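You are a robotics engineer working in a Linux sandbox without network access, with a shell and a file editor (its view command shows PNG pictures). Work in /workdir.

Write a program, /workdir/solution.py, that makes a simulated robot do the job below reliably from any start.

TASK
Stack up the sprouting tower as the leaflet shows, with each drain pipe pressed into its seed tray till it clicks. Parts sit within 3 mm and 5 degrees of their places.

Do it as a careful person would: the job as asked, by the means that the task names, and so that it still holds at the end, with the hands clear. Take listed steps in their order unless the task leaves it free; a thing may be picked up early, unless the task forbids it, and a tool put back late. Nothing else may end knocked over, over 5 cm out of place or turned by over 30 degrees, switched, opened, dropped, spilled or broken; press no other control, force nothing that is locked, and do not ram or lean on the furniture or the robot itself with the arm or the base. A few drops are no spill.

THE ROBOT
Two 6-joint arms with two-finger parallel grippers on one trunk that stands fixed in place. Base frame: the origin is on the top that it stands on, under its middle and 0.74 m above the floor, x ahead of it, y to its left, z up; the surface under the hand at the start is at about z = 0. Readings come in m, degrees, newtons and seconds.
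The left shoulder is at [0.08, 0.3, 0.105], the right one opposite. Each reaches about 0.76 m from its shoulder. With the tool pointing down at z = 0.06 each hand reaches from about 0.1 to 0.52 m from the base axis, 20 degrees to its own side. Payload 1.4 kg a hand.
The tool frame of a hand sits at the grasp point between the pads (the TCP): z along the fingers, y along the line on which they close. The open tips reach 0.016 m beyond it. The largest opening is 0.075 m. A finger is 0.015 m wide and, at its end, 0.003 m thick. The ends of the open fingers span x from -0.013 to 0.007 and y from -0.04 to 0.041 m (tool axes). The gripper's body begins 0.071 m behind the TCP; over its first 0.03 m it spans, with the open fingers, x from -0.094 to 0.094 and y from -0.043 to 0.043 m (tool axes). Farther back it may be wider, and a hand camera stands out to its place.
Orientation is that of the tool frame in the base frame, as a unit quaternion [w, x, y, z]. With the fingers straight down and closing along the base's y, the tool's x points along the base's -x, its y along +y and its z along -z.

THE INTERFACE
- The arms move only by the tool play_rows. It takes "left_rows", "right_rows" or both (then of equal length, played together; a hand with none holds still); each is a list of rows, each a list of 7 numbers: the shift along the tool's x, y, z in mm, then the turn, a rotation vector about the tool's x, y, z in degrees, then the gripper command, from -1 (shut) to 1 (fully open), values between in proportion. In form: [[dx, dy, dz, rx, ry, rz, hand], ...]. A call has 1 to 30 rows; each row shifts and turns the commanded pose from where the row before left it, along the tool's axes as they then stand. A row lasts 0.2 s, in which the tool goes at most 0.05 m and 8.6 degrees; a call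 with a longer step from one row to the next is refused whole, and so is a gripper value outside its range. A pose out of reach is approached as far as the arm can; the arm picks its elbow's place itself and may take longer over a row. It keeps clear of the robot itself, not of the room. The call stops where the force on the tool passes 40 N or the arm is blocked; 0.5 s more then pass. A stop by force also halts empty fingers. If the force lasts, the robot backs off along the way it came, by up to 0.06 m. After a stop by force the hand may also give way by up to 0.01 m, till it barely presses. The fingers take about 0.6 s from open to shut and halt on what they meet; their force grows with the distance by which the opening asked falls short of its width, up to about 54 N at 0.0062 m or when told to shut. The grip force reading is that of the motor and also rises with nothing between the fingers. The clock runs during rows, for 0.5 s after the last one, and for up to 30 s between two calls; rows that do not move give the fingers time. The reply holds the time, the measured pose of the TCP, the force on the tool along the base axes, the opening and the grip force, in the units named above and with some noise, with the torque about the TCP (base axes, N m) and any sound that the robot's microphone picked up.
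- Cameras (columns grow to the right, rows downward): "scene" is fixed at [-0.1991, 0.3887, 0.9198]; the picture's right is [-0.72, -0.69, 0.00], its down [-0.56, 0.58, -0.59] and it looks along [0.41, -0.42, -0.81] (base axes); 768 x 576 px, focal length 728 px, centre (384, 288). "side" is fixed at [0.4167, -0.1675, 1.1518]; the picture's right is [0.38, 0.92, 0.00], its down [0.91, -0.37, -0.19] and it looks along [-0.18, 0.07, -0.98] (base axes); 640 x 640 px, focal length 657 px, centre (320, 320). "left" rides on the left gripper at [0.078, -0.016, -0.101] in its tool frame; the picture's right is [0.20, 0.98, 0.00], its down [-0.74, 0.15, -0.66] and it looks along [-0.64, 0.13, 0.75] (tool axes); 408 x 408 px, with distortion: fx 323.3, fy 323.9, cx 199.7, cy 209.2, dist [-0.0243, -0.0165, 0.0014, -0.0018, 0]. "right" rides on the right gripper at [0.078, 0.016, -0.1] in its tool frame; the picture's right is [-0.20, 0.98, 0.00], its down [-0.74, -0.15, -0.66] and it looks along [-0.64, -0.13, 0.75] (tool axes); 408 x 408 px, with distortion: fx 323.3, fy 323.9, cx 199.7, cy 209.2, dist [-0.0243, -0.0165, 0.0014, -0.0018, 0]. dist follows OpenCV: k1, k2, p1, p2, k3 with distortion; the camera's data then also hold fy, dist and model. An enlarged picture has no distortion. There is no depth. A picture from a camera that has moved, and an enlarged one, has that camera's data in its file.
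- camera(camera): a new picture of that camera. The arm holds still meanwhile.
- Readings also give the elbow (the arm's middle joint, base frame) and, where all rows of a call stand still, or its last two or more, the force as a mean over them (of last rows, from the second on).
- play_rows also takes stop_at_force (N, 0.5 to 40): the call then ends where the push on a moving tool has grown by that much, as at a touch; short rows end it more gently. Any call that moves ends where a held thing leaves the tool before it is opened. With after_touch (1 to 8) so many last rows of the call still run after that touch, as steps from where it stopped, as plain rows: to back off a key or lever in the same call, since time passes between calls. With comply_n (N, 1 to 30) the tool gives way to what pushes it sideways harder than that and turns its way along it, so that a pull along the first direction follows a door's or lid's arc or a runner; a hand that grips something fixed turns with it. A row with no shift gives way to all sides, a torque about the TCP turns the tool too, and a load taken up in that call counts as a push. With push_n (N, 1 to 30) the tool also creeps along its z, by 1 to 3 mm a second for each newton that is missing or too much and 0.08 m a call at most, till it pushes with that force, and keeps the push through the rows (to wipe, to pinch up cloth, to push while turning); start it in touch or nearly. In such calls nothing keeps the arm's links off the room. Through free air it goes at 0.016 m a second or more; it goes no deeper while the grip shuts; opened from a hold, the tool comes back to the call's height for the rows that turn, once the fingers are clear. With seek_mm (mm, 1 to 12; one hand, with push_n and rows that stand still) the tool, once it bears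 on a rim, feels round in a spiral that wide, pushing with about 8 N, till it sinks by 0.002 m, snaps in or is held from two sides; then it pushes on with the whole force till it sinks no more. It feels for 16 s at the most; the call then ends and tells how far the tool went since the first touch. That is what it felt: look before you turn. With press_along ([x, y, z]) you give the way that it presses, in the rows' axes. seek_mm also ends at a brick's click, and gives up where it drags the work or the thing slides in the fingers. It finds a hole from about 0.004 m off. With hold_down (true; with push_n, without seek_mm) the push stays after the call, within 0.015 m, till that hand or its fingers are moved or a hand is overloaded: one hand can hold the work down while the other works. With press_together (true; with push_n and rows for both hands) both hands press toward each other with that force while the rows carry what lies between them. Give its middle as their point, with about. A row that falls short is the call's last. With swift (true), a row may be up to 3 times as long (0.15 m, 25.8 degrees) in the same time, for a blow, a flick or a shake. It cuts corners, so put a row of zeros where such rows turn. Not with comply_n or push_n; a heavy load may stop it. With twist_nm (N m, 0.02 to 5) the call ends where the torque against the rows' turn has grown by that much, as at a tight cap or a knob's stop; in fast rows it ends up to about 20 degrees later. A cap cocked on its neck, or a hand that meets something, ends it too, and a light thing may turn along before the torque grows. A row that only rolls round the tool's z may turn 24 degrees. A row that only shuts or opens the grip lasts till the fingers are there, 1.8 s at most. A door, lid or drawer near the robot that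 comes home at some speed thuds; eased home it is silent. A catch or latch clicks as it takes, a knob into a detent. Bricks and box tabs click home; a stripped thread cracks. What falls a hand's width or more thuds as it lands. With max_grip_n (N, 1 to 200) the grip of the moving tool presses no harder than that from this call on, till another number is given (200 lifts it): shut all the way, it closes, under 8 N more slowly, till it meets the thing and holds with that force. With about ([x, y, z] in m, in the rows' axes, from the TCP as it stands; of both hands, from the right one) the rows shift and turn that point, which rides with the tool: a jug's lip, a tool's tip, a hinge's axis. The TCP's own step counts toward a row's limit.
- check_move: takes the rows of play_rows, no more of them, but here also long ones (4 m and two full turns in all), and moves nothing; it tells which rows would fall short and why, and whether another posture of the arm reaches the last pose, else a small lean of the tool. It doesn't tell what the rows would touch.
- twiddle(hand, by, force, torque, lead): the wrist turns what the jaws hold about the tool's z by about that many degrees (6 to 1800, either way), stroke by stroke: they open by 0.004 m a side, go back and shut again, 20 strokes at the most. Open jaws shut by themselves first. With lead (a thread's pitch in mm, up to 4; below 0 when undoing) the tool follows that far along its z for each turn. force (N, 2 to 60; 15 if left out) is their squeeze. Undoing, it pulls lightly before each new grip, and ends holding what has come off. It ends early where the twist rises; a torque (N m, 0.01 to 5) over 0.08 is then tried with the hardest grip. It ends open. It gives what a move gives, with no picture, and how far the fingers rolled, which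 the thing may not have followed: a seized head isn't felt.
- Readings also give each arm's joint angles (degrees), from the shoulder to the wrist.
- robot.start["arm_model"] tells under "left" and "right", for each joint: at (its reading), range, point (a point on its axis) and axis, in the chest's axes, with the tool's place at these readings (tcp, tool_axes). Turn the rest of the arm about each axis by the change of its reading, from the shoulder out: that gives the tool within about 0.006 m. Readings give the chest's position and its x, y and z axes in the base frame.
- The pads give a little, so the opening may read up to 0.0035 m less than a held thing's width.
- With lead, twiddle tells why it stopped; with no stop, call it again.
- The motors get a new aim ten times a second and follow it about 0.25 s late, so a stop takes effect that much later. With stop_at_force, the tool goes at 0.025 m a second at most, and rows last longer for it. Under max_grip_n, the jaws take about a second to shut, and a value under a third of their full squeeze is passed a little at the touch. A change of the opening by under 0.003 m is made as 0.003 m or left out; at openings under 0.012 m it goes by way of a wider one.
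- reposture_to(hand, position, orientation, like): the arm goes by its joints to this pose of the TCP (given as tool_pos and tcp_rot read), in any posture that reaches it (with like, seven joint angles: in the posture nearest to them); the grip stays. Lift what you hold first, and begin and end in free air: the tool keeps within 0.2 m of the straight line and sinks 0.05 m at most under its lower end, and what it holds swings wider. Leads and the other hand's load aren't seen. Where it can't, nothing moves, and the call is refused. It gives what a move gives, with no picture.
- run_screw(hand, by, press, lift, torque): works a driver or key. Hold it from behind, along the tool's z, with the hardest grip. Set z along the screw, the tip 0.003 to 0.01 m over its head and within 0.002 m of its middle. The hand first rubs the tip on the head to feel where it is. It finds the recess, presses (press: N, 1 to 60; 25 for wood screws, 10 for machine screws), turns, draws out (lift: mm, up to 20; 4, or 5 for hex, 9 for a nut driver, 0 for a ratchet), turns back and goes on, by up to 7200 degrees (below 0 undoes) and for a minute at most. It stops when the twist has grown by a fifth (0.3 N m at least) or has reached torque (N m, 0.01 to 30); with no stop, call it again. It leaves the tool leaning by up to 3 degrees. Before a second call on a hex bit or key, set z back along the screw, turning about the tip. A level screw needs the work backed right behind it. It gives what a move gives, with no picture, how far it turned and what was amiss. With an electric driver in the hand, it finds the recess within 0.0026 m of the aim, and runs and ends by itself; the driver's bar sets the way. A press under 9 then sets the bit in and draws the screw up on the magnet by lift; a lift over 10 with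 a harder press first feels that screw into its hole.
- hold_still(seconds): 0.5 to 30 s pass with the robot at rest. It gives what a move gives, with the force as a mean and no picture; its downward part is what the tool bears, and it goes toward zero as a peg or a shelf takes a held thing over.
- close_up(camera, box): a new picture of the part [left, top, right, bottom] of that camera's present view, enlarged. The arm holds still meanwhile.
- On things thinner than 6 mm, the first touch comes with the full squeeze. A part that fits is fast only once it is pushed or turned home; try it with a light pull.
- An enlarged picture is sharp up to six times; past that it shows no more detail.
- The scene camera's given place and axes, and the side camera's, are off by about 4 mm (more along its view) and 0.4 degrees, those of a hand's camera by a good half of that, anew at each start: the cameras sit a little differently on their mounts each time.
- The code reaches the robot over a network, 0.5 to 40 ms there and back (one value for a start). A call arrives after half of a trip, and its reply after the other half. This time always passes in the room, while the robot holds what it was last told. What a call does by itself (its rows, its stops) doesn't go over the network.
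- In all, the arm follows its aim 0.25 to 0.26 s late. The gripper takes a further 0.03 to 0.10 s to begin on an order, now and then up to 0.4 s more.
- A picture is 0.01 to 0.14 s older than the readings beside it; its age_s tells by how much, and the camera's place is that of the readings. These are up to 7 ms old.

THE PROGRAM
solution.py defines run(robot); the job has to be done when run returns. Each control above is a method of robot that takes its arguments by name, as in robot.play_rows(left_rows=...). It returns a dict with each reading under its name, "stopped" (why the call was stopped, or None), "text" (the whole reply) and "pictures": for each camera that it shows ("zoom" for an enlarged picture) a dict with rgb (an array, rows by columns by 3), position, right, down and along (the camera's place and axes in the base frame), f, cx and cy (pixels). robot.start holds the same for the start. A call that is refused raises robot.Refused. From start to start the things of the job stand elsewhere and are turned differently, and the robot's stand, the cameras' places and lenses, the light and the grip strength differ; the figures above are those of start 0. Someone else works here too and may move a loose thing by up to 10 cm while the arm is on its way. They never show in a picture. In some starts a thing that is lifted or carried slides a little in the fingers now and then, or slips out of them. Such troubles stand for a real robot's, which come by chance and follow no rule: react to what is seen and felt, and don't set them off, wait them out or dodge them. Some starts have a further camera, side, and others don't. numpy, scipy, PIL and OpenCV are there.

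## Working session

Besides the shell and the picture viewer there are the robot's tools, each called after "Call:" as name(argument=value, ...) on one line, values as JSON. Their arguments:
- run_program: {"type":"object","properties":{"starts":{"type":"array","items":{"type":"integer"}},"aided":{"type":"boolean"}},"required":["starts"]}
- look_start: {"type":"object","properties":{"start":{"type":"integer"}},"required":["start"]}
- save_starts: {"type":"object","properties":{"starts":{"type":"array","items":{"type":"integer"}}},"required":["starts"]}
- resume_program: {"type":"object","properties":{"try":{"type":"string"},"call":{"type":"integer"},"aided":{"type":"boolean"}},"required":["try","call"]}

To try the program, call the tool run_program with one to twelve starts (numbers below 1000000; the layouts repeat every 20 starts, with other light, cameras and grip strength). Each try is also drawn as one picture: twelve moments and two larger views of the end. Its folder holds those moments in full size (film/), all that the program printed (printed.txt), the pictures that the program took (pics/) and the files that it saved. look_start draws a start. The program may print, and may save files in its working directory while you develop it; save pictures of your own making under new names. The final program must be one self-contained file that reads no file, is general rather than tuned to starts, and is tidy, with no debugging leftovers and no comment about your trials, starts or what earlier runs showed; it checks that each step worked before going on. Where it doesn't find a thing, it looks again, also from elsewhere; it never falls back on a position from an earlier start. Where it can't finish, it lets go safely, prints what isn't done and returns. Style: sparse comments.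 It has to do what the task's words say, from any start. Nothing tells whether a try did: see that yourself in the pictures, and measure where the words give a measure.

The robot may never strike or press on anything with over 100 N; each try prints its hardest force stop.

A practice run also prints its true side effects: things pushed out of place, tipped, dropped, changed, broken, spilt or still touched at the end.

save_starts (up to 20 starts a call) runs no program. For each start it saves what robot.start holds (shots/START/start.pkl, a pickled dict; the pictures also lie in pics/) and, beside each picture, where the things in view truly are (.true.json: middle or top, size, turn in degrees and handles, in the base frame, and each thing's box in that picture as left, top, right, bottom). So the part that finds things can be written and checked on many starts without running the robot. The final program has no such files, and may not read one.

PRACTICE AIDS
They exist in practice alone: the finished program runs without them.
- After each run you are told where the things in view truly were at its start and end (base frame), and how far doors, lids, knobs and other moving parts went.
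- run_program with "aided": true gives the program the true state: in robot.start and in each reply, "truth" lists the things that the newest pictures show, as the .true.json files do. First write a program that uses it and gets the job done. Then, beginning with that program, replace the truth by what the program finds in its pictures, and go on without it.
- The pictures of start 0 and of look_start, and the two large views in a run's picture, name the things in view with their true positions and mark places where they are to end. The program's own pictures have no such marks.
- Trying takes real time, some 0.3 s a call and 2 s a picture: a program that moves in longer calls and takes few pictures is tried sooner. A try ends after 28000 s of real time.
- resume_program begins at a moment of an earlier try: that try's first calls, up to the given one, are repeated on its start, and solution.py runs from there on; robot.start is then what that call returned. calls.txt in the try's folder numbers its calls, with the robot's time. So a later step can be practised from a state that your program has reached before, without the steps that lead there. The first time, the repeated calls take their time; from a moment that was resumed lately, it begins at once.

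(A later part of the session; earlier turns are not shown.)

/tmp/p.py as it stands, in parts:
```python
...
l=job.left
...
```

Call:
run_program(starts=[272,273,274,275,276,277,278,279,280,281,282,283])

```text
start 272: the program ran to its end; ended at 1002 s after 978 calls; force stops 0; side effects: none; picture: runs/035_start272/film.png
truly, at the start (base frame, m): sprouter basin middle [0.301, -0.141, 0.023], turned -82.0 degrees; seed tray middle [0.236, 0.216, 0.03], turned -38.0 degrees; seed mesh middle [0.402, -0.302, 0.017], turned 152.0 degrees; siphon bell middle [0.242, 0.084, 0.022], turned -95.0 degrees; seed tray middle [0.479, 0.179, 0.031], turned -166.0 degrees; seed mesh middle [0.461, -0.5, 0.017], turned -66.0 degrees; siphon bell middle [0.238, 0.04, 0.022], turned -95.0 degrees; seed tray middle [0.414, 0.023, 0.032], turned -95.0 degrees; seed mesh middle [0.258, -0.52, 0.016], turned -157.0 degrees; siphon bell middle [0.234, -0.004, 0.022], turned -95.0 degrees; sprouter lid middle [0.251, -0.371, 0.024], turned 98.0 degrees; drain pipe middle [0.28, 0.058, 0.015], turned -139.0 degrees; drain pipe middle [0.374, 0.131, 0.015], turned -15.0 degrees; drain pipe middle [0.293, -0.009, 0.022], turned -95.0 degrees; sprouting tower mesh board middle [0.365, -0.375, 0.004], turned -90.0 degrees; sprouting tower tray board middle [0.349, 0.102, 0.009], turned -95.0 degrees
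truly, at the end (base frame, m): sprouter basin middle [0.301, -0.141, 0.023], turned -82.0 degrees; seed tray middle [0.3, -0.141, 0.062], turned -86.0 degrees; seed mesh middle [0.3, -0.141, 0.059], turned -167.0 degrees; siphon bell middle [0.301, -0.141, 0.144], turned -123.0 degrees; seed tray middle [0.301, -0.141, 0.142], turned 152.0 degrees; seed mesh middle [0.3, -0.141, 0.139], turned -5.0 degrees; siphon bell middle [0.301, -0.141, 0.104], turned -126.0 degrees; seed tray middle [0.301, -0.14, 0.102], turned -115.0 degrees; seed mesh middle [0.301, -0.14, 0.099], turned -67.0 degrees; siphon bell middle [0.3, -0.141, 0.064], turned -116.0 degrees; sprouter lid middle [0.302, -0.142, 0.174], turned 168.0 degrees; drain pipe middle [0.301, -0.141, 0.139], turned 139.0 degrees; drain pipe middle [0.3, -0.141, 0.059], turned -125.0 degrees; address label middle [0.3, 0.54, 0.075], turned -90.0 degrees; label feeder middle [0.326, 0.54, 0.038], turned -90.0 degrees; sprouting tower mesh board middle [0.365, -0.375, 0.004], turned -90.0 degrees

start 273: the program ran to its end; ended at 966 s after 984 calls; force stops 0; side effects: none; picture: runs/035_start273/film.png
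truly, at the start (base frame, m): sprouter basin middle [0.349, -0.117, 0.023], turned -99.0 degrees; seed tray middle [0.305, 0.21, 0.032], turned 128.0 degrees; seed mesh middle [0.437, -0.303, 0.017], turned -90.0 degrees; siphon bell middle [0.258, 0.079, 0.022], turned -90.0 degrees; seed tray middle [0.473, 0.21, 0.031], turned 164.0 degrees; seed mesh middle [0.446, -0.499, 0.017], turned -22.0 degrees; siphon bell middle [0.249, 0.039, 0.022], turned -179.0 degrees; seed tray middle [0.436, 0.036, 0.032], turned -90.0 degrees; seed mesh middle [0.266, -0.503, 0.017], turned -135.0 degrees; siphon bell middle [0.259, -0.009, 0.022], turned -90.0 degrees; sprouter lid middle [0.259, -0.294, 0.024], turned 44.0 degrees; drain pipe middle [0.318, 0.079, 0.022], turned -90.0 degrees; drain pipe middle [0.354, 0.044, 0.015], turned -65.0 degrees; drain pipe middle [0.319, -0.009, 0.022], turned -90.0 degrees; sprouting tower mesh board middle [0.365, -0.375, 0.004], turned -90.0 degrees; sprouting tower tray board middle [0.363, 0.108, 0.009], turned -90.0 degrees
truly, at the end (base frame, m): sprouter basin middle [0.349, -0.117, 0.023], turned -99.0 degrees; seed tray middle [0.348, -0.117, 0.062], turned 88.0 degrees; seed mesh middle [0.349, -0.117, 0.099], turned -60.0 degrees; siphon bell middle [0.35, -0.116, 0.144], turned -120.0 degrees; seed tray middle [0.349, -0.116, 0.142], turned 70.0 degrees; seed mesh middle [0.35, -0.116, 0.139], turned 28.0 degrees; siphon bell middle [0.348, -0.117, 0.104], turned 150.0 degrees; seed tray middle [0.349, -0.117, 0.102], turned -110.0 degrees; seed mesh middle [0.348, -0.117, 0.059], turned -65.0 degrees; siphon bell middle [0.348, -0.117, 0.064], turned -120.0 degrees; sprouter lid middle [0.349, -0.117, 0.174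], turned 95.0 degrees; drain pipe middle [0.349, -0.117, 0.099], turned -139.0 degrees; drain pipe middle [0.349, -0.116, 0.139], turned 44.0 degrees; drain pipe middle [0.348, -0.117, 0.059], turned -139.0 degrees; sprouting tower mesh board middle [0.365, -0.375, 0.004], turned -90.0 degrees

start 274: the program ran to its end; ended at 1168 s after 1230 calls; force stops 0; side effects: none; picture: runs/035_start274/film.png
truly, at the start (base frame, m): sprouter basin middle [0.374, -0.069, 0.023], turned 148.0 degrees; seed tray middle [0.258, 0.243, 0.032], turned 89.0 degrees; seed mesh middle [0.437, -0.253, 0.017], turned -90.0 degrees; siphon bell middle [0.26, 0.137, 0.022], turned -90.0 degrees; seed tray middle [0.474, 0.265, 0.031], turned 59.0 degrees; seed mesh middle [0.495, -0.442, 0.017], turned -7.0 degrees; siphon bell middle [0.26, 0.093, 0.022], turned -90.0 degrees; seed tray middle [0.437, 0.093, 0.032], turned -90.0 degrees; seed mesh middle [0.262, -0.47, 0.016], turned -137.0 degrees; siphon bell middle [0.26, 0.049, 0.022], turned -90.0 degrees; sprouter lid middle [0.305, -0.243, 0.024], turned 99.0 degrees; drain pipe middle [0.297, 0.052, 0.015], turned -61.0 degrees; drain pipe middle [0.208, 0.15, 0.012], turned -161.0 degrees; drain pipe middle [0.353, 0.054, 0.015], turned 13.0 degrees; sprouting tower mesh board middle [0.365, -0.325, 0.004], turned -90.0 degrees; sprouting tower tray board middle [0.365, 0.165, 0.009], turned -90.0 degrees
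truly, at the end (base frame, m): sprouter basin middle [0.374, -0.069, 0.023], turned 148.0 degrees; seed tray middle [0.373, -0.069, 0.062], turned 57.0 degrees; seed mesh middle [0.373, -0.069, 0.059], turned -60.0 degrees; siphon bell middle [0.373, -0.069, 0.144], turned -123.0 degrees; seed tray middle [0.373, -0.069, 0.142], turned -33.0 degrees; seed mesh middle [0.372, -0.069, 0.139], turned 55.0 degrees; siphon bell middle [0.373, -0.067, 0.104], turned -120.0 degrees; seed tray middle [0.373, -0.068, 0.102], turned -96.0 degrees; seed mesh middle [0.374, -0.068, 0.099], turned -46.0 degrees; siphon bell middle [0.373, -0.069, 0.064], turned -109.0 degrees; sprouter lid middle [0.373, -0.069, 0.174], turned 118.0 degrees; drain pipe middle [0.373, -0.069, 0.139], turned 152.0 degrees; drain pipe middle [0.373, -0.068, 0.099], turned 170.0 degrees; drain pipe middle [0.373, -0.069, 0.059], turned 68.0 degrees; berry jam jar middle [0.179, 0.585, 0.022], turned -81.0 degrees; sprouting tower mesh board middle [0.365, -0.325, 0.004], turned -90.0 degrees

start 275: the program ran to its end; ended at 1326 s after 1281 calls; force stops 0; side effects: none; picture: runs/035_start275/film.png
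truly, at the start (base frame, m): sprouter basin middle [0.359, -0.114, 0.023], turned -86.0 degrees; seed tray middle [0.245, 0.228, 0.03], turned -174.0 degrees; seed mesh middle [0.437, -0.303, 0.017], turned -90.0 degrees; siphon bell middle [0.286, 0.135, 0.022], turned -173.0 degrees; seed tray middle [0.444, 0.254, 0.032], turned -105.0 degrees; seed mesh middle [0.509, -0.457, 0.016], turned 77.0 degrees; siphon bell middle [0.212, 0.041, 0.013], turned -90.0 degrees; seed tray middle [0.437, 0.043, 0.032], turned -90.0 degrees; seed mesh middle [0.234, -0.473, 0.017], turned 90.0 degrees; siphon bell middle [0.214, -0.001, 0.013], turned -90.0 degrees; sprouter lid middle [0.259, -0.276, 0.024], turned 60.0 degrees; drain pipe middle [0.345, 0.075, 0.015], turned -26.0 degrees; drain pipe middle [0.448, 0.124, 0.015], turned -51.0 degrees; drain pipe middle [0.397, 0.157, 0.015], turned 74.0 degrees; sprouting tower mesh board middle [0.365, -0.375, 0.004], turned -90.0 degrees; sprouting tower tray board middle [0.365, 0.115, 0.009], turned -90.0 degrees
truly, at the end (base frame, m): sprouter basin middle [0.359, -0.114, 0.023], turned -86.0 degrees; seed tray middle [0.359, -0.115, 0.062], turned 137.0 degrees; seed mesh middle [0.36, -0.114, 0.099], turned -60.0 degrees; siphon bell middle [0.358, -0.115, 0.064], turned 157.0 degrees; seed tray middle [0.36, -0.115, 0.142], turned 145.0 degrees; seed mesh middle [0.359, -0.114, 0.139], turned 128.0 degrees; siphon bell middle [0.36, -0.114, 0.104], turned -45.0 degrees; seed tray middle [0.36, -0.114, 0.102], turned -80.0 degrees; seed mesh middle [0.358, -0.115, 0.059], turned 170.0 degrees; siphon bell middle [0.36, -0.115, 0.144], turned -154.0 degrees; sprouter lid middle [0.36, -0.115, 0.174], turned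 51.0 degrees; drain pipe middle [0.36, -0.115, 0.139], turned 25.0 degrees; drain pipe middle [0.36, -0.114, 0.099], turned 44.0 degrees; drain pipe middle [0.359, -0.115, 0.059], turned 39.0 degrees; sprouting tower mesh board middle [0.365, -0.375, 0.004], turned -90.0 degrees
Setback: the bell lies otherwise than thought
Setback: the fingers did not get round the bell
Setback: the pipe is not where it was

start 276: the program ran to its end; ended at 943 s after 971 calls; force stops 0; side effects: none; picture: runs/035_start276/film.png
truly, at the start (base frame, m): sprouter basin middle [0.321, -0.112, 0.023], turned 171.0 degrees; seed tray middle [0.266, 0.2, 0.032], turned 167.0 degrees; seed mesh middle [0.416, -0.297, 0.017], turned -95.0 degrees; siphon bell middle [0.26, 0.087, 0.022], turned -90.0 degrees; seed tray middle [0.442, 0.218, 0.032], turned -91.0 degrees; seed mesh middle [0.467, -0.478, 0.016], turned -83.0 degrees; siphon bell middle [0.236, 0.045, 0.022], turned 2.0 degrees; seed tray middle [0.437, 0.043, 0.032], turned -90.0 degrees; seed mesh middle [0.239, -0.479, 0.017], turned 2.0 degrees; siphon bell middle [0.28, -0.013, 0.022], turned -169.0 degrees; sprouter lid middle [0.272, -0.284, 0.024], turned -95.0 degrees; drain pipe middle [0.32, 0.087, 0.022], turned -90.0 degrees; drain pipe middle [0.32, 0.043, 0.022], turned -90.0 degrees; drain pipe middle [0.284, 0.035, 0.016], turned -127.0 degrees; sprouting tower mesh board middle [0.338, -0.362, 0.004], turned -95.0 degrees; sprouting tower tray board middle [0.365, 0.115, 0.009], turned -90.0 degrees
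truly, at the end (base frame, m): sprouter basin middle [0.321, -0.112, 0.023], turned 171.0 degrees; seed tray middle [0.321, -0.113, 0.062], turned 146.0 degrees; seed mesh middle [0.32, -0.111, 0.099], turned -57.0 degrees; siphon bell middle [0.319, -0.112, 0.144], turned -110.0 degrees; seed tray middle [0.319, -0.112, 0.142], turned -96.0 degrees; seed mesh middle [0.319, -0.112, 0.139], turned -25.0 degrees; siphon bell middle [0.321, -0.111, 0.104], turned -19.0 degrees; seed tray middle [0.32, -0.112, 0.102], turned -71.0 degrees; seed mesh middle [0.321, -0.112, 0.059], turned 82.0 degrees; siphon bell middle [0.321, -0.112, 0.064], turned 154.0 degrees; sprouter lid middle [0.32, -0.112, 0.174], turned -45.0 degrees; drain pipe middle [0.32, -0.112, 0.099], turned -99.0 degrees; drain pipe middle [0.321, -0.113, 0.059], turned -118.0 degrees; drain pipe middle [0.319, -0.112, 0.139], turned 98.0 degrees; pepper relish jar middle [0.097, 0.535, 0.022], turned -99.0 degrees; lemon curd jar middle [0.015, 0.535, 0.022], turned -90.0 degrees

start 277: the program ran to its end; ended at 1097 s after 1008 calls; force stops 0; side effects: none; picture: runs/035_start277/film.png
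truly, at the start (base frame, m): sprouter basin middle [0.242, -0.172, 0.023], turned 127.0 degrees; seed tray middle [0.231, 0.178, 0.029], turned -56.0 degrees; seed mesh middle [0.437, -0.353, 0.017], turned -90.0 degrees; siphon bell middle [0.275, 0.038, 0.022], turned 69.0 degrees; seed tray middle [0.437, 0.137, 0.032], turned -90.0 degrees; seed mesh middle [0.482, -0.564, 0.017], turned -133.0 degrees; siphon bell middle [0.204, 0.048, 0.013], turned -98.0 degrees; seed tray middle [0.437, -0.007, 0.032], turned -90.0 degrees; seed mesh middle [0.293, -0.497, 0.017], turned -90.0 degrees; siphon bell middle [0.272, -0.045, 0.022], turned -122.0 degrees; sprouter lid middle [0.233, -0.341, 0.024], turned -1.0 degrees; drain pipe middle [0.32, 0.037, 0.022], turned -90.0 degrees; drain pipe middle [0.323, 0.014, 0.015], turned -115.0 degrees; drain pipe middle [0.354, -0.062, 0.015], turned -85.0 degrees; sprouting tower mesh board middle [0.365, -0.425, 0.004], turned -90.0 degrees; label feeder middle [0.326, 0.49, 0.038], turned -90.0 degrees
truly, at the end (base frame, m): sprouter basin middle [0.242, -0.172, 0.023], turned 127.0 degrees; seed tray middle [0.242, -0.171, 0.102], turned -126.0 degrees; seed mesh middle [0.242, -0.172, 0.099], turned -49.0 degrees; siphon bell middle [0.242, -0.171, 0.104], turned 40.0 degrees; seed tray middle [0.241, -0.172, 0.062], turned -119.0 degrees; seed mesh middle [0.242, -0.171, 0.139], turned -63.0 degrees; siphon bell middle [0.242, -0.171, 0.144], turned 10.0 degrees; seed tray middle [0.243, -0.171, 0.142], turned -100.0 degrees; seed mesh middle [0.241, -0.171, 0.059], turned -20.0 degrees; siphon bell middle [0.241, -0.172, 0.064], turned -132.0 degrees; sprouter lid middle [0.243, -0.171, 0.174], turned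 79.0 degrees; drain pipe middle [0.241, -0.172, 0.059], turned -119.0 degrees; drain pipe middle [0.243, -0.171, 0.139], turned 115.0 degrees; drain pipe middle [0.242, -0.171, 0.099], turned -17.0 degrees; sprouting tower mesh board middle [0.365, -0.425, 0.004], turned -90.0 degrees; label feeder middle [0.326, 0.49, 0.038], turned -90.0 degrees
Setback: the pipe lies otherwise than thought

start 278: the program ran to its end; ended at 1013 s after 1020 calls; force stops 0; side effects: none; picture: runs/035_start278/film.png
truly, at the start (base frame, m): sprouter basin middle [0.304, -0.073, 0.023], turned 132.0 degrees; seed tray middle [0.264, 0.302, 0.03], turned 147.0 degrees; seed mesh middle [0.437, -0.253, 0.017], turned -90.0 degrees; siphon bell middle [0.27, 0.188, 0.022], turned -142.0 degrees; seed tray middle [0.466, 0.31, 0.029], turned -146.0 degrees; seed mesh middle [0.449, -0.418, 0.017], turned -133.0 degrees; siphon bell middle [0.233, 0.099, 0.022], turned -90.0 degrees; seed tray middle [0.437, 0.093, 0.032], turned -90.0 degrees; seed mesh middle [0.256, -0.41, 0.017], turned 35.0 degrees; siphon bell middle [0.26, 0.049, 0.022], turned -90.0 degrees; sprouter lid middle [0.293, -0.253, 0.024], turned -90.0 degrees; drain pipe middle [0.326, 0.116, 0.016], turned -136.0 degrees; drain pipe middle [0.32, 0.093, 0.022], turned -90.0 degrees; drain pipe middle [0.32, 0.049, 0.022], turned -90.0 degrees; sprouting tower mesh board middle [0.365, -0.325, 0.004], turned -90.0 degrees; sprouting tower tray board middle [0.365, 0.165, 0.009], turned -90.0 degrees
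truly, at the end (base frame, m): sprouter basin middle [0.304, -0.073, 0.023], turned 132.0 degrees; seed tray middle [0.305, -0.073, 0.142], turned 67.0 degrees; seed mesh middle [0.304, -0.073, 0.099], turned -61.0 degrees; siphon bell middle [0.305, -0.073, 0.144], turned -174.0 degrees; seed tray middle [0.304, -0.073, 0.102], turned 122.0 degrees; seed mesh middle [0.305, -0.073, 0.139], turned -74.0 degrees; siphon bell middle [0.304, -0.072, 0.104], turned -110.0 degrees; seed tray middle [0.304, -0.073, 0.062], turned -110.0 degrees; seed mesh middle [0.304, -0.073, 0.059], turned 105.0 degrees; siphon bell middle [0.303, -0.073, 0.064], turned -120.0 degrees; sprouter lid middle [0.304, -0.072, 0.174], turned -60.0 degrees; drain pipe middle [0.305, -0.073, 0.139], turned -45.0 degrees; drain pipe middle [0.304, -0.073, 0.099], turned -77.0 degrees; drain pipe middle [0.304, -0.073, 0.059], turned -100.0 degrees; berry jam jar middle [0.179, 0.585, 0.022], turned -81.0 degrees; label feeder middle [0.326, 0.59, 0.038], turned -90.0 degrees
Setback: the pipe can't be seen in the fingers
Setback: no free path for the left arm

start 279: the program ran to its end; ended at 1079 s after 985 calls; force stops 0; side effects: none; picture: runs/035_start279/film.png
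truly, at the start (base frame, m): sprouter basin middle [0.304, -0.128, 0.023], turned -80.0 degrees; seed tray middle [0.277, 0.262, 0.03], turned 179.0 degrees; seed mesh middle [0.418, -0.282, 0.017], turned -100.0 degrees; siphon bell middle [0.276, 0.122, 0.022], turned 67.0 degrees; seed tray middle [0.486, 0.252, 0.029], turned 72.0 degrees; seed mesh middle [0.475, -0.52, 0.016], turned -47.0 degrees; siphon bell middle [0.26, 0.043, 0.022], turned -90.0 degrees; seed tray middle [0.437, 0.043, 0.032], turned -90.0 degrees; seed mesh middle [0.251, -0.459, 0.017], turned 27.0 degrees; siphon bell middle [0.26, -0.001, 0.022], turned -90.0 degrees; sprouter lid middle [0.222, -0.293, 0.023], turned -171.0 degrees; drain pipe middle [0.345, 0.127, 0.015], turned 96.0 degrees; drain pipe middle [0.357, 0.08, 0.015], turned -4.0 degrees; drain pipe middle [0.306, -0.013, 0.015], turned -147.0 degrees; sprouting tower mesh board middle [0.365, -0.375, 0.004], turned -90.0 degrees; sprouting tower tray board middle [0.365, 0.115, 0.009], turned -90.0 degrees
truly, at the end (base frame, m): sprouter basin middle [0.304, -0.128, 0.023], turned -80.0 degrees; seed tray middle [0.306, -0.129, 0.102], turned 140.0 degrees; seed mesh middle [0.305, -0.129, 0.059], turned -60.0 degrees; siphon bell middle [0.307, -0.128, 0.144], turned 48.0 degrees; seed tray middle [0.307, -0.128, 0.142], turned -27.0 degrees; seed mesh middle [0.307, -0.128, 0.139], turned 32.0 degrees; siphon bell middle [0.306, -0.129, 0.104], turned -110.0 degrees; seed tray middle [0.305, -0.129, 0.062], turned -111.0 degrees; seed mesh middle [0.306, -0.129, 0.099], turned 97.0 degrees; siphon bell middle [0.305, -0.128, 0.064], turned -107.0 degrees; sprouter lid middle [0.306, -0.128, 0.174], turned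 -101.0 degrees; drain pipe middle [0.306, -0.129, 0.099], turned 125.0 degrees; drain pipe middle [0.307, -0.128, 0.139], turned 129.0 degrees; drain pipe middle [0.305, -0.129, 0.059], turned 101.0 degrees; sprouting tower mesh board middle [0.365, -0.375, 0.004], turned -90.0 degrees

start 280: the program ran to its end; ended at 1059 s after 970 calls; force stops 0; side effects: none; picture: runs/035_start280/film.png
truly, at the start (base frame, m): sprouter basin middle [0.261, -0.133, 0.023], turned -29.0 degrees; seed tray middle [0.245, 0.259, 0.031], turned 52.0 degrees; seed mesh middle [0.387, -0.303, 0.017], turned -90.0 degrees; siphon bell middle [0.191, 0.123, 0.022], turned -147.0 degrees; seed tray middle [0.452, 0.25, 0.029], turned 93.0 degrees; seed mesh middle [0.382, -0.492, 0.017], turned -115.0 degrees; siphon bell middle [0.214, 0.073, 0.022], turned -138.0 degrees; seed tray middle [0.387, 0.043, 0.032], turned -90.0 degrees; seed mesh middle [0.172, -0.484, 0.016], turned -130.0 degrees; siphon bell middle [0.434, 0.133, 0.022], turned 91.0 degrees; sprouter lid middle [0.243, -0.303, 0.024], turned -90.0 degrees; drain pipe middle [0.21, 0.029, 0.015], turned -40.0 degrees; drain pipe middle [0.356, 0.153, 0.015], turned -44.0 degrees; drain pipe middle [0.306, 0.014, 0.015], turned -38.0 degrees; sprouting tower mesh board middle [0.315, -0.375, 0.004], turned -90.0 degrees; sprouting tower tray board middle [0.315, 0.115, 0.009], turned -90.0 degrees
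truly, at the end (base frame, m): sprouter basin middle [0.261, -0.133, 0.023], turned -29.0 degrees; seed tray middle [0.261, -0.134, 0.062], turned 14.0 degrees; seed mesh middle [0.261, -0.134, 0.059], turned -50.0 degrees; siphon bell middle [0.261, -0.133, 0.104], turned -178.0 degrees; seed tray middle [0.261, -0.133, 0.142], turned 20.0 degrees; seed mesh middle [0.26, -0.133, 0.139], turned -45.0 degrees; siphon bell middle [0.262, -0.134, 0.064], turned -173.0 degrees; seed tray middle [0.261, -0.133, 0.102], turned -100.0 degrees; seed mesh middle [0.261, -0.134, 0.099], turned -21.0 degrees; siphon bell middle [0.261, -0.133, 0.144], turned 63.0 degrees; sprouter lid middle [0.261, -0.133, 0.174], turned -20.0 degrees; drain pipe middle [0.261, -0.133, 0.099], turned 113.0 degrees; drain pipe middle [0.261, -0.133, 0.139], turned 66.0 degrees; drain pipe middle [0.261, -0.134, 0.059], turned -14.0 degrees; pepper relish jar middle [0.047, 0.535, 0.022], turned -99.0 degrees; berry jam jar middle [0.129, 0.535, 0.022], turned -81.0 degrees
Setback: the bell is not where it was

start 281: the program ran to its end; ended at 1099 s after 1057 calls; force stops 0; side effects: none; picture: runs/035_start281/film.png
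truly, at the start (base frame, m): sprouter basin middle [0.286, -0.124, 0.023], turned -90.0 degrees; seed tray middle [0.248, 0.21, 0.031], turned -18.0 degrees; seed mesh middle [0.411, -0.3, 0.017], turned -90.0 degrees; siphon bell middle [0.281, 0.089, 0.022], turned -176.0 degrees; seed tray middle [0.496, 0.255, 0.029], turned -10.0 degrees; seed mesh middle [0.39, -0.453, 0.017], turned -174.0 degrees; siphon bell middle [0.202, 0.085, 0.013], turned 79.0 degrees; seed tray middle [0.437, 0.043, 0.032], turned -90.0 degrees; seed mesh middle [0.224, -0.516, 0.016], turned 57.0 degrees; siphon bell middle [0.272, -0.009, 0.022], turned 148.0 degrees; sprouter lid middle [0.223, -0.294, 0.024], turned -54.0 degrees; drain pipe middle [0.35, 0.031, 0.015], turned 156.0 degrees; drain pipe middle [0.287, 0.052, 0.015], turned 149.0 degrees; drain pipe middle [0.32, -0.001, 0.022], turned -90.0 degrees; sprouting tower mesh board middle [0.339, -0.372, 0.004], turned -90.0 degrees; sprouting tower tray board middle [0.365, 0.115, 0.009], turned -90.0 degrees
truly, at the end (base frame, m): sprouter basin middle [0.286, -0.124, 0.023], turned -90.0 degrees; seed tray middle [0.287, -0.124, 0.062], turned -59.0 degrees; seed mesh middle [0.287, -0.124, 0.059], turned -51.0 degrees; siphon bell middle [0.286, -0.125, 0.104], turned 163.0 degrees; seed tray middle [0.285, -0.123, 0.142], turned -70.0 degrees; seed mesh middle [0.286, -0.124, 0.099], turned -116.0 degrees; siphon bell middle [0.285, -0.124, 0.144], turned 148.0 degrees; seed tray middle [0.286, -0.124, 0.102], turned -100.0 degrees; seed mesh middle [0.285, -0.123, 0.139], turned 157.0 degrees; siphon bell middle [0.287, -0.124, 0.064], turned 126.0 degrees; sprouter lid middle [0.286, -0.124, 0.174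], turned 16.0 degrees; drain pipe middle [0.285, -0.123, 0.139], turned -89.0 degrees; drain pipe middle [0.286, -0.124, 0.099], turned 81.0 degrees; drain pipe middle [0.287, -0.124, 0.059], turned -91.0 degrees; sprouting tower mesh board middle [0.339, -0.372, 0.004], turned -90.0 degrees; label feeder middle [0.326, 0.54, 0.038], turned -90.0 degrees

start 282: the program ran to its end; ended at 1354 s after 1291 calls; force stops 0; side effects: none; picture: runs/035_start282/film.png
truly, at the start (base frame, m): sprouter basin middle [0.267, -0.064, 0.023], turned -176.0 degrees; seed tray middle [0.263, 0.244, 0.032], turned 30.0 degrees; seed mesh middle [0.376, -0.213, 0.017], turned -13.0 degrees; siphon bell middle [0.21, 0.137, 0.022], turned -90.0 degrees; seed tray middle [0.447, 0.256, 0.031], turned 71.0 degrees; seed mesh middle [0.376, -0.434, 0.017], turned -139.0 degrees; siphon bell middle [0.21, 0.093, 0.022], turned -90.0 degrees; seed tray middle [0.387, 0.093, 0.032], turned -90.0 degrees; seed mesh middle [0.181, -0.39, 0.017], turned 104.0 degrees; siphon bell middle [0.21, 0.049, 0.022], turned -90.0 degrees; sprouter lid middle [0.234, -0.246, 0.024], turned -91.0 degrees; drain pipe middle [0.27, 0.137, 0.022], turned -90.0 degrees; drain pipe middle [0.276, 0.072, 0.015], turned 136.0 degrees; drain pipe middle [0.256, 0.015, 0.007], turned -94.0 degrees; sprouting tower mesh board middle [0.306, -0.319, 0.004], turned -91.0 degrees; sprouting tower tray board middle [0.315, 0.165, 0.009], turned -90.0 degrees
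truly, at the end (base frame, m): sprouter basin middle [0.267, -0.064, 0.023], turned -176.0 degrees; seed tray middle [0.267, -0.064, 0.062], turned -10.0 degrees; seed mesh middle [0.267, -0.064, 0.059], turned 26.0 degrees; siphon bell middle [0.266, -0.065, 0.144], turned -111.0 degrees; seed tray middle [0.266, -0.065, 0.142], turned 49.0 degrees; seed mesh middle [0.266, -0.064, 0.099], turned -68.0 degrees; siphon bell middle [0.266, -0.064, 0.104], turned -111.0 degrees; seed tray middle [0.266, -0.064, 0.102], turned -69.0 degrees; seed mesh middle [0.266, -0.065, 0.139], turned -137.0 degrees; siphon bell middle [0.267, -0.064, 0.064], turned -110.0 degrees; sprouter lid middle [0.267, -0.064, 0.174], turned -31.0 degrees; drain pipe middle [0.266, -0.064, 0.099], turned -111.0 degrees; drain pipe middle [0.266, -0.065, 0.139], turned 149.0 degrees; drain pipe middle [0.267, -0.064, 0.059], turned -165.0 degrees; sprouting tower mesh board middle [0.306, -0.319, 0.004], turned -91.0 degrees
Setback: the pipe lies otherwise than thought
Setback: the pipe lies otherwise than thought
Setback: the pipe lies otherwise than thought
Setback: the pipe lies otherwise than thought
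Setback: the pipe can't be seen in the fingers
Setback: no free path for the left arm

start 283: the program ran to its end; ended at 1013 s after 1010 calls; force stops 0; side effects: none; picture: runs/035_start283/film.png
truly, at the start (base frame, m): sprouter basin middle [0.282, -0.119, 0.023], turned -101.0 degrees; seed tray middle [0.314, 0.204, 0.032], turned -178.0 degrees; seed mesh middle [0.437, -0.303, 0.017], turned -90.0 degrees; siphon bell middle [0.26, 0.087, 0.022], turned -90.0 degrees; seed tray middle [0.477, 0.237, 0.03], turned -8.0 degrees; seed mesh middle [0.454, -0.462, 0.017], turned 86.0 degrees; siphon bell middle [0.26, 0.043, 0.022], turned -90.0 degrees; seed tray middle [0.437, 0.043, 0.032], turned -90.0 degrees; seed mesh middle [0.261, -0.457, 0.017], turned 107.0 degrees; siphon bell middle [0.26, -0.001, 0.022], turned -90.0 degrees; sprouter lid middle [0.222, -0.303, 0.023], turned -163.0 degrees; drain pipe middle [0.32, 0.087, 0.022], turned -90.0 degrees; drain pipe middle [0.411, 0.139, 0.015], turned 32.0 degrees; drain pipe middle [0.355, -0.064, 0.008], turned 90.0 degrees; sprouting tower mesh board middle [0.365, -0.375, 0.004], turned -90.0 degrees; sprouting tower tray board middle [0.365, 0.115, 0.009], turned -90.0 degrees
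truly, at the end (base frame, m): sprouter basin middle [0.282, -0.119, 0.023], turned -101.0 degrees; seed tray middle [0.283, -0.119, 0.062], turned 162.0 degrees; seed mesh middle [0.283, -0.12, 0.099], turned -50.0 degrees; siphon bell middle [0.282, -0.12, 0.144], turned -110.0 degrees; seed tray middle [0.282, -0.12, 0.142], turned -135.0 degrees; seed mesh middle [0.283, -0.12, 0.139], turned 150.0 degrees; siphon bell middle [0.283, -0.12, 0.104], turned -110.0 degrees; seed tray middle [0.283, -0.12, 0.102], turned -111.0 degrees; seed mesh middle [0.284, -0.119, 0.059], turned -173.0 degrees; siphon bell middle [0.284, -0.119, 0.064], turned -121.0 degrees; sprouter lid middle [0.284, -0.12, 0.174], turned -83.0 degrees; drain pipe middle [0.283, -0.119, 0.059], turned -128.0 degrees; drain pipe middle [0.282, -0.12, 0.139], turned 170.0 degrees; drain pipe middle [0.283, -0.12, 0.099], turned 8.0 degrees; sprouting tower mesh board middle [0.365, -0.375, 0.004], turned -90.0 degrees
```

```bash
cd /workdir && python3 dev/fin.py 035; ls runs/035_start279 runs/035_start279/film; ls runs/035_start279/pics | wc -l; cat ev.sh; cat dev/shifts.py; cat show.py
```

```text
runs/035_start279:
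calls.txt
film
film.png
pics
printed.txt
solution.py

runs/035_start279/film:
00_0s.png
01_34s.png
02_73s.png
03_131s.png
04_189s.png
05_267s.png
06_368s.png
07_511s.png
08_665s.png
09_825s.png
10_964s.png
11_1079s.png
698
#!/bin/sh
# ev.sh RUN FROM TO [f]   events between two call numbers; f = with fits
awk -v a=$2 -v b=$3 '{n=substr($1,2)+0; if(n>=a&&n<=b)print}' /workdir/runs/$1/events.txt | if [ "$4" = f ]; then grep -v '> travel\|CHECKP\|back_off'; else grep -v '> travel\|  fit \|CHECKP\|back_off\|MAP'; fi | cut -c1-${W:-200}
import sys,re,glob,numpy as np,collections
st=collections.defaultdict(list)
for d in sorted(sum((glob.glob(f'/workdir/runs/{a}*') for a in sys.argv[1:]),[])):
    last={};step=None;start={};n0=0
    def close():
        if step:
            for z in start:
                v=np.subtract(last[z],start[z]);top=z==max(start)
                if top: st[step].append(v)
                if np.hypot(*v)>1.9: print(d[-11:],n0,step,'tray',z,start[z],'->',last[z])
    nxt=None
    for l in open(d+'/events.txt'):
        if '> fetch' in l: nxt=l.split('fetch ')[1].split('@')[0]
        if '> place' in l: close();step=nxt;start=dict(last);n0=l.split()[0]
        if 'TRUE' in l:
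            for m in re.finditer(r'tray\((-?\d+),(-?\d+),(\d+)/(\d+)',l):
                z=int(m[3])
                if (z-62)%40==0 and abs(int(m[1]))<9 and abs(int(m[2]))<9: last[z]=(int(m[1]),int(m[2]))
    close()
for k,v in st.items(): v=np.array(v);print(k,len(v),v.mean(0).round(2),v.std(0).round(2),(np.hypot(*v.T)>1.9).sum())
import sys,glob,cv2,numpy as np,os
# show.py COLS SIZE run:n[,n..] ...   fit overlays (or the plain picture) of those calls
cols,size=int(sys.argv[1]),int(sys.argv[2]);ims=[]
for a in sys.argv[3:]:
    run,ns=a.split(':');d=glob.glob(f'/workdir/runs/{run}')[0]
    calls=[int(l.split()[0]) for l in open(d+'/calls.txt') if 'close_up' in l]
    files=sorted(glob.glob(d+'/pics/*_zoom.png'),key=lambda f:int(os.path.basename(f).split('_')[0]))
    F=dict(zip(calls[len(calls)-len(files):],files))
    for n in ns.split(','):
        k=int(''.join(c for c in n if c.isdigit()));w=''.join(c for c in n if c.isalpha())
        fs=[] if w=='raw' else sorted(glob.glob(f'{d}/fit/{k:04d}_{w}*.jpg'))
        im=cv2.imread(fs[0] if fs else F[k])
        if not fs: cv2.putText(im,str(k),(4,14),0,0.5,(0,255,255),1)
        ims.append(cv2.resize(im,(size,size),interpolation=cv2.INTER_AREA if im.shape[0]>size else cv2.INTER_CUBIC))
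while len(ims)%cols: ims.append(ims[0]*0)
cv2.imwrite('/tmp/m.png',np.vstack([np.hstack(ims[i:i+cols]) for i in range(0,len(ims),cols)]))Traceback (most recent call last):
  File "/workdir/dev/fin.py", line 5, in <module>
    for l in open(d+'/events.txt'):
             ~~~~^^^^^^^^^^^^^^^^^
FileNotFoundError: [Errno 2] No such file or directory: '/workdir/runs/035_start272/events.txt'
```

View /workdir/runs/035_start279/film.png

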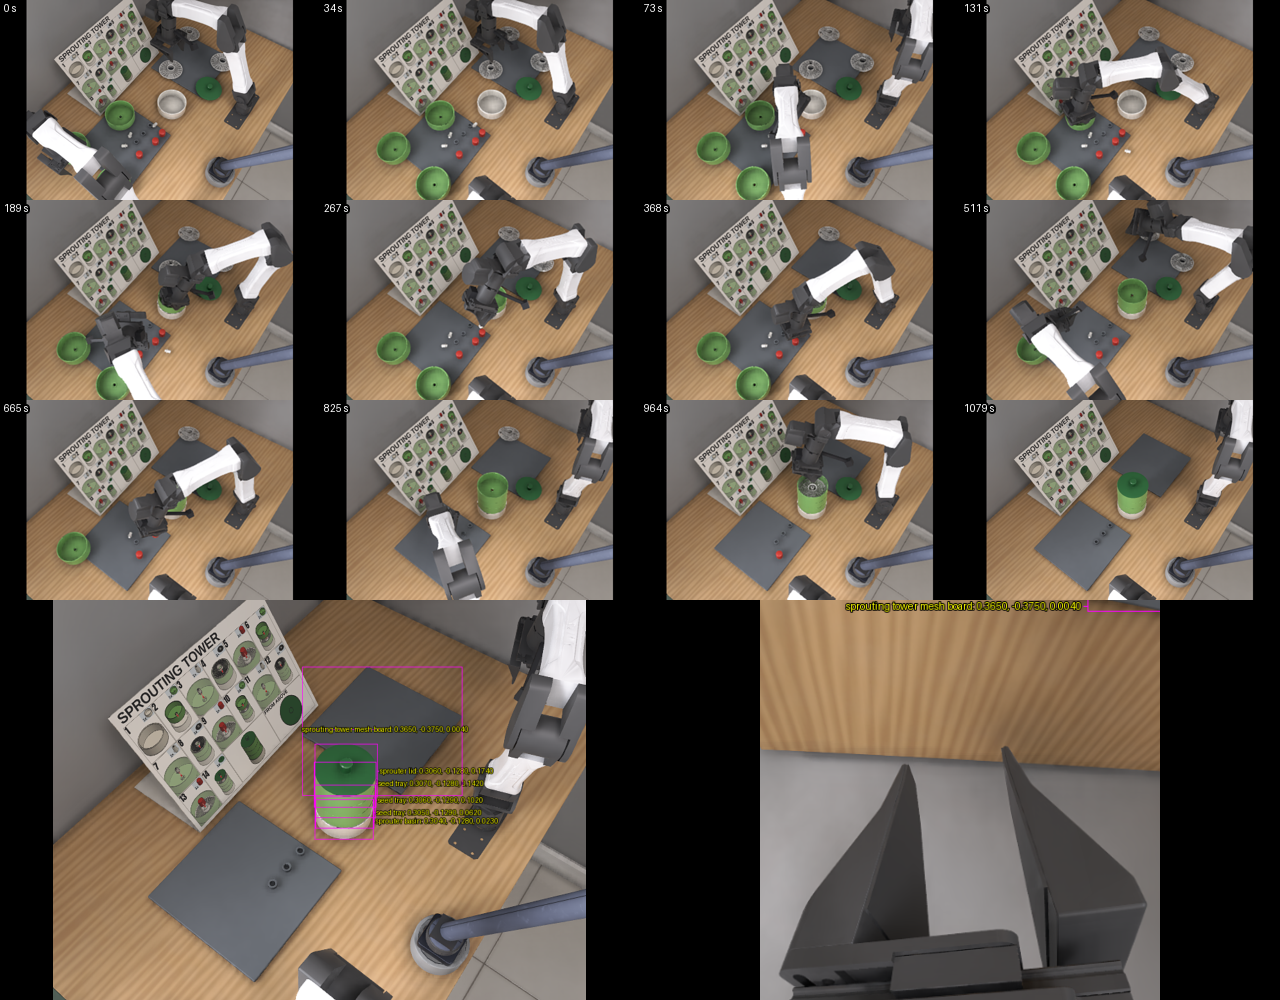

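```bash
cd /workdir && head -5 runs/035_start272/calls.txt; grep -ci "click\|snap" runs/035_start272/calls.txt; cat > dev/sheet.py <<'EOF'
import sys,glob,cv2,numpy as np,os
d=glob.glob(f'/workdir/runs/{sys.argv[1]}')[0];a,b,step=map(int,sys.argv[2:5]);cols=int(sys.argv[5]) if len(sys.argv)>5 else 12;size=1800//cols
calls=[int(l.split()[0]) for l in open(d+'/calls.txt') if 'close_up' in l]
files=sorted(glob.glob(d+'/pics/*_zoom.png'),key=lambda f:int(os.path.basename(f).split('_')[0]))
F=dict(zip(calls[len(calls)-len(files):],files));ims=[]
for k in [k for k in F if a<=k<=b][::step]:
    im=cv2.resize(cv2.imread(F[k]),(size,size),interpolation=cv2.INTER_AREA);cv2.putText(im,str(k),(2,14),0,0.5,(0,255,255),1);ims.append(im)
while len(ims)%cols: ims.append(ims[0]*0)
cv2.imwrite(sys.argv[6] if len(sys.argv)>6 else '/tmp/m.png',np.vstack([np.hstack(ims[i:i+cols]) for i in range(0,len(ims),cols)]))
EOF
python3 dev/sheet.py 035_start272 380 660 2 14 /tmp/a.png; python3 dev/sheet.py 035_start278 60 1020 4 16 /tmp/b.png
```

```text
1 0.1 s close_up
2 1.5 s reposture_to
3 5.1 s play_rows
4 5.2 s close_up
5 5.2 s close_up
0
```

View /tmp/a.png

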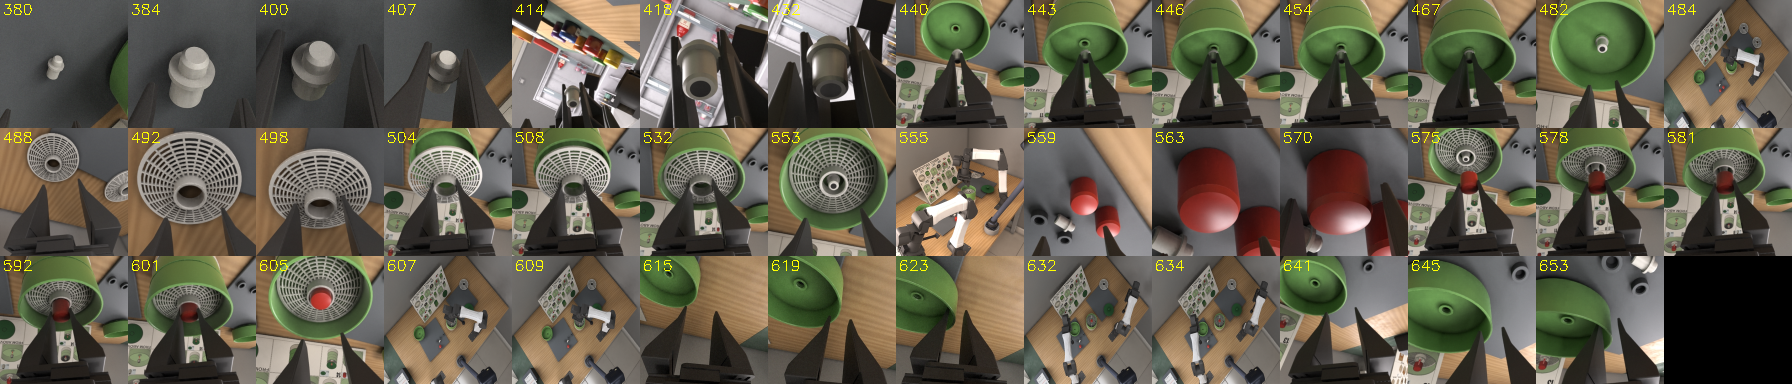

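View /tmp/b.png

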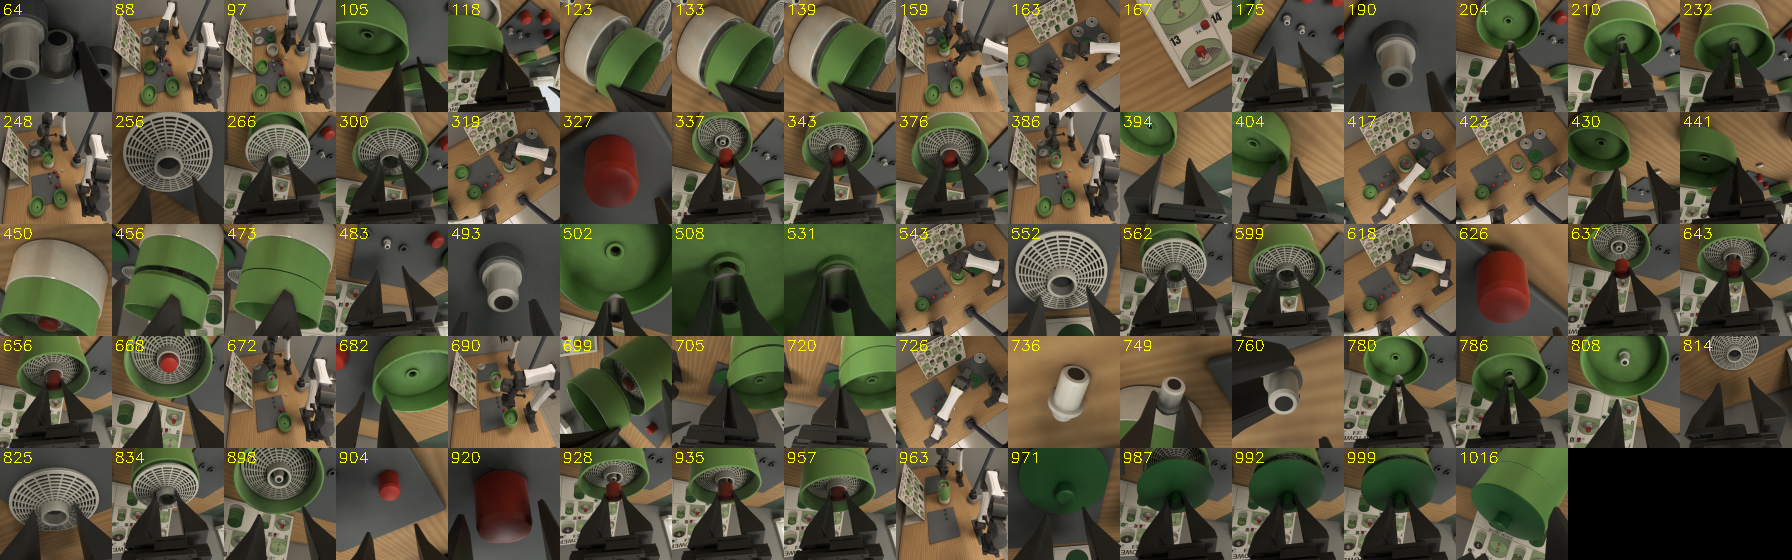

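```bash
cd /workdir && python3 dev/sheet.py 035_start278 732 790 1 10 /tmp/a.png; sed -n 745,782p runs/035_start278/calls.txt | tr '\n' ';'; python3 dev/sheet.py 035_start282 20 1290 4 18 /tmp/b.png
```

```text
745 738.4 s play_rows;746 738.4 s close_up;747 739.4 s play_rows;748 742.1 s play_rows;749 742.1 s close_up;750 748.2 s play_rows;751 748.9 s play_rows;752 749.0 s close_up;753 749.9 s play_rows;754 756.9 s play_rows;755 762.7 s play_rows;756 762.7 s close_up;757 763.3 s close_up;758 764.4 s play_rows;759 766.9 s play_rows;760 766.9 s close_up;761 768.5 s play_rows;762 768.5 s close_up;763 770.9 s play_rows;764 771.6 s play_rows;765 772.4 s play_rows;766 773.1 s play_rows;767 773.8 s play_rows;768 774.5 s play_rows;769 775.3 s play_rows;770 776.0 s play_rows;771 776.7 s play_rows;772 777.5 s play_rows;773 777.5 s close_up;774 778.4 s play_rows;775 779.4 s play_rows;776 782.1 s play_rows;777 782.1 s close_up;778 788.1 s play_rows;779 794.5 s play_rows;780 794.5 s close_up;781 794.8 s close_up;782 797.0 s play_rows;
```

View /tmp/a.png

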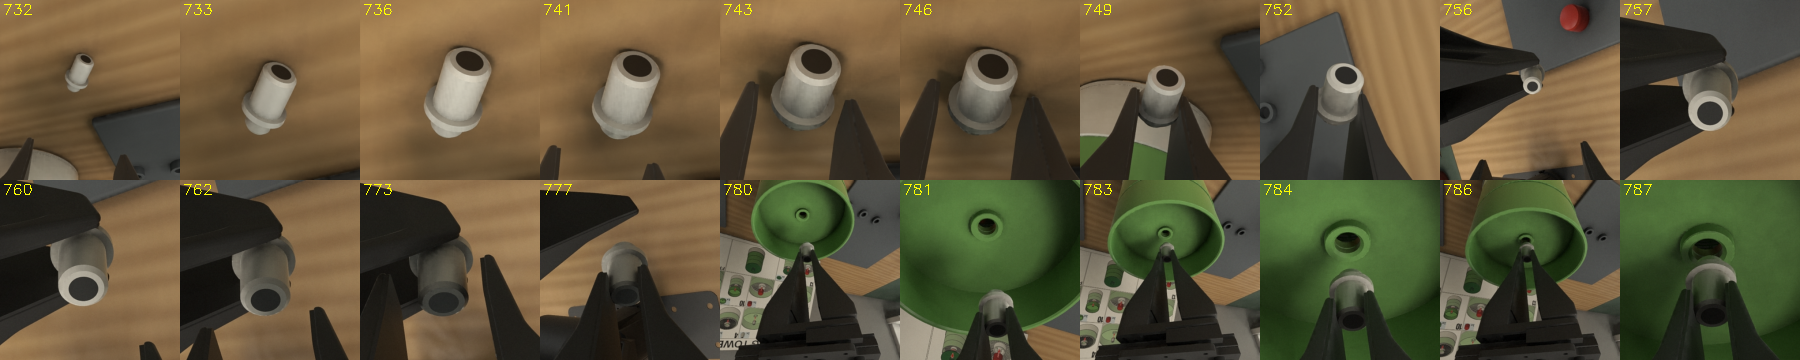

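View /tmp/b.png

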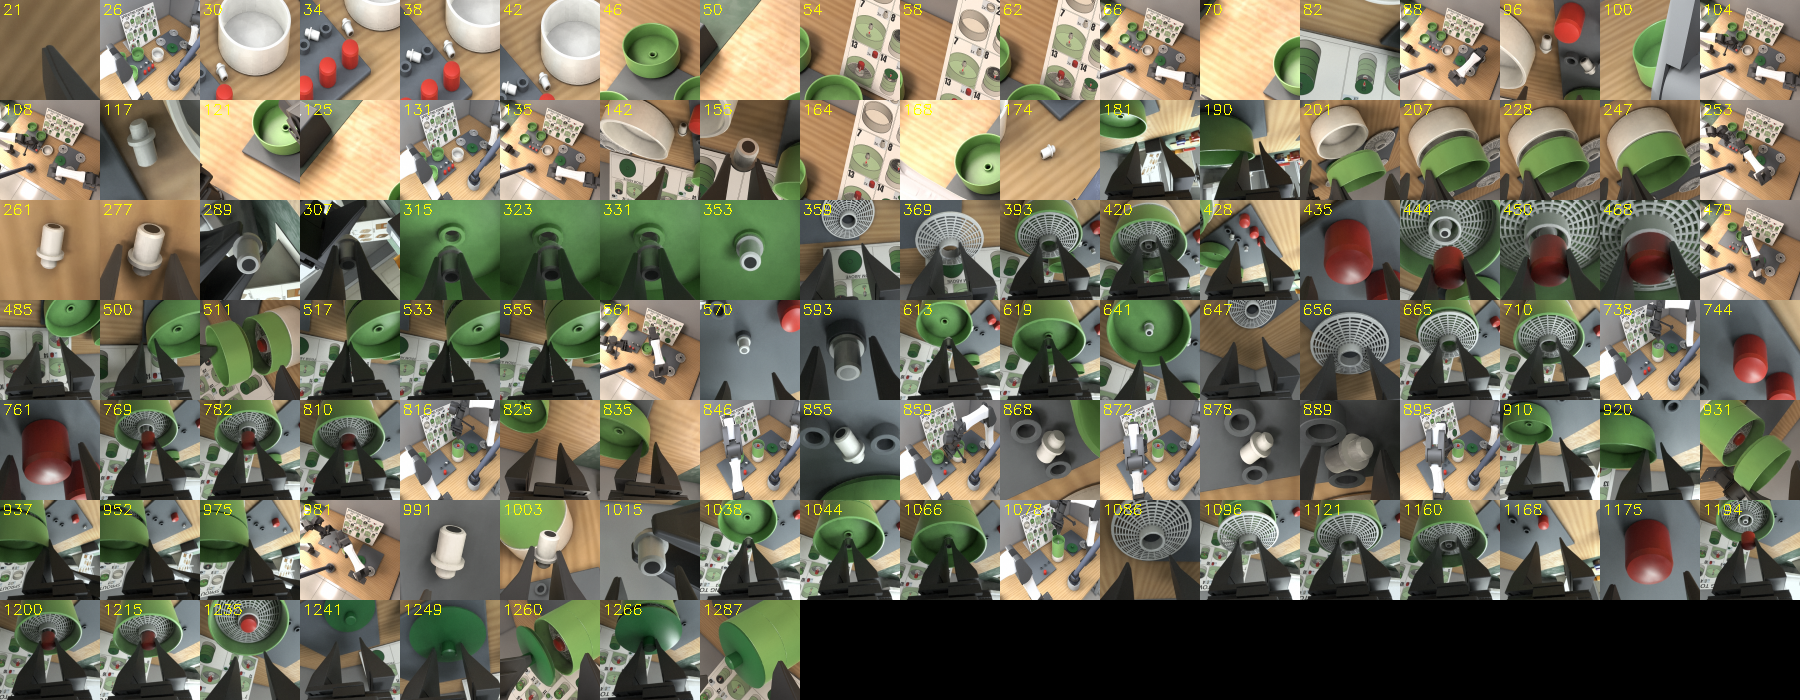

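```bash
cd /workdir && python3 dev/sheet.py 035_start278 56 100 1 9 /tmp/a.png; sed -n 58,92p runs/035_start278/calls.txt | tr '\n' ';'; echo; python3 dev/sheet.py 035_start282 874 906 1 9 /tmp/b.png;  sed -n 876,900p runs/035_start282/calls.txt | tr '\n' ';'
```

```text
58 61.5 s play_rows;59 62.2 s play_rows;60 62.9 s play_rows;61 63.6 s play_rows;62 64.4 s play_rows;63 65.1 s play_rows;64 65.1 s close_up;65 65.9 s play_rows;66 66.6 s play_rows;67 67.3 s play_rows;68 68.1 s play_rows;69 68.8 s play_rows;70 69.5 s play_rows;71 70.3 s play_rows;72 71.0 s play_rows;73 71.7 s play_rows;74 71.7 s close_up;75 72.5 s play_rows;76 73.2 s play_rows;77 74.0 s play_rows;78 74.7 s play_rows;79 75.4 s play_rows;80 76.2 s play_rows;81 76.9 s play_rows;82 77.6 s play_rows;83 78.3 s play_rows;84 78.3 s close_up;85 79.3 s play_rows;86 82.0 s play_rows;87 82.1 s close_up;88 82.2 s close_up;89 82.5 s close_up;90 90.4 s play_rows;91 93.5 s play_rows;92 95.7 s play_rows;
876 920.2 s close_up;877 920.4 s close_up;878 920.4 s close_up;879 921.1 s close_up;880 922.5 s play_rows;881 925.3 s play_rows;882 925.3 s close_up;883 926.9 s play_rows;884 927.6 s play_rows;885 927.6 s close_up;886 929.8 s play_rows;887 930.5 s play_rows;888 931.2 s play_rows;889 931.2 s close_up;890 932.2 s play_rows;891 934.9 s play_rows;892 934.9 s close_up;893 935.1 s close_up;894 935.1 s close_up;895 937.7 s close_up;896 937.8 s close_up;897 946.0 s play_rows;898 951.1 s play_rows;899 954.4 s play_rows;900 956.8 s play_rows;
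```

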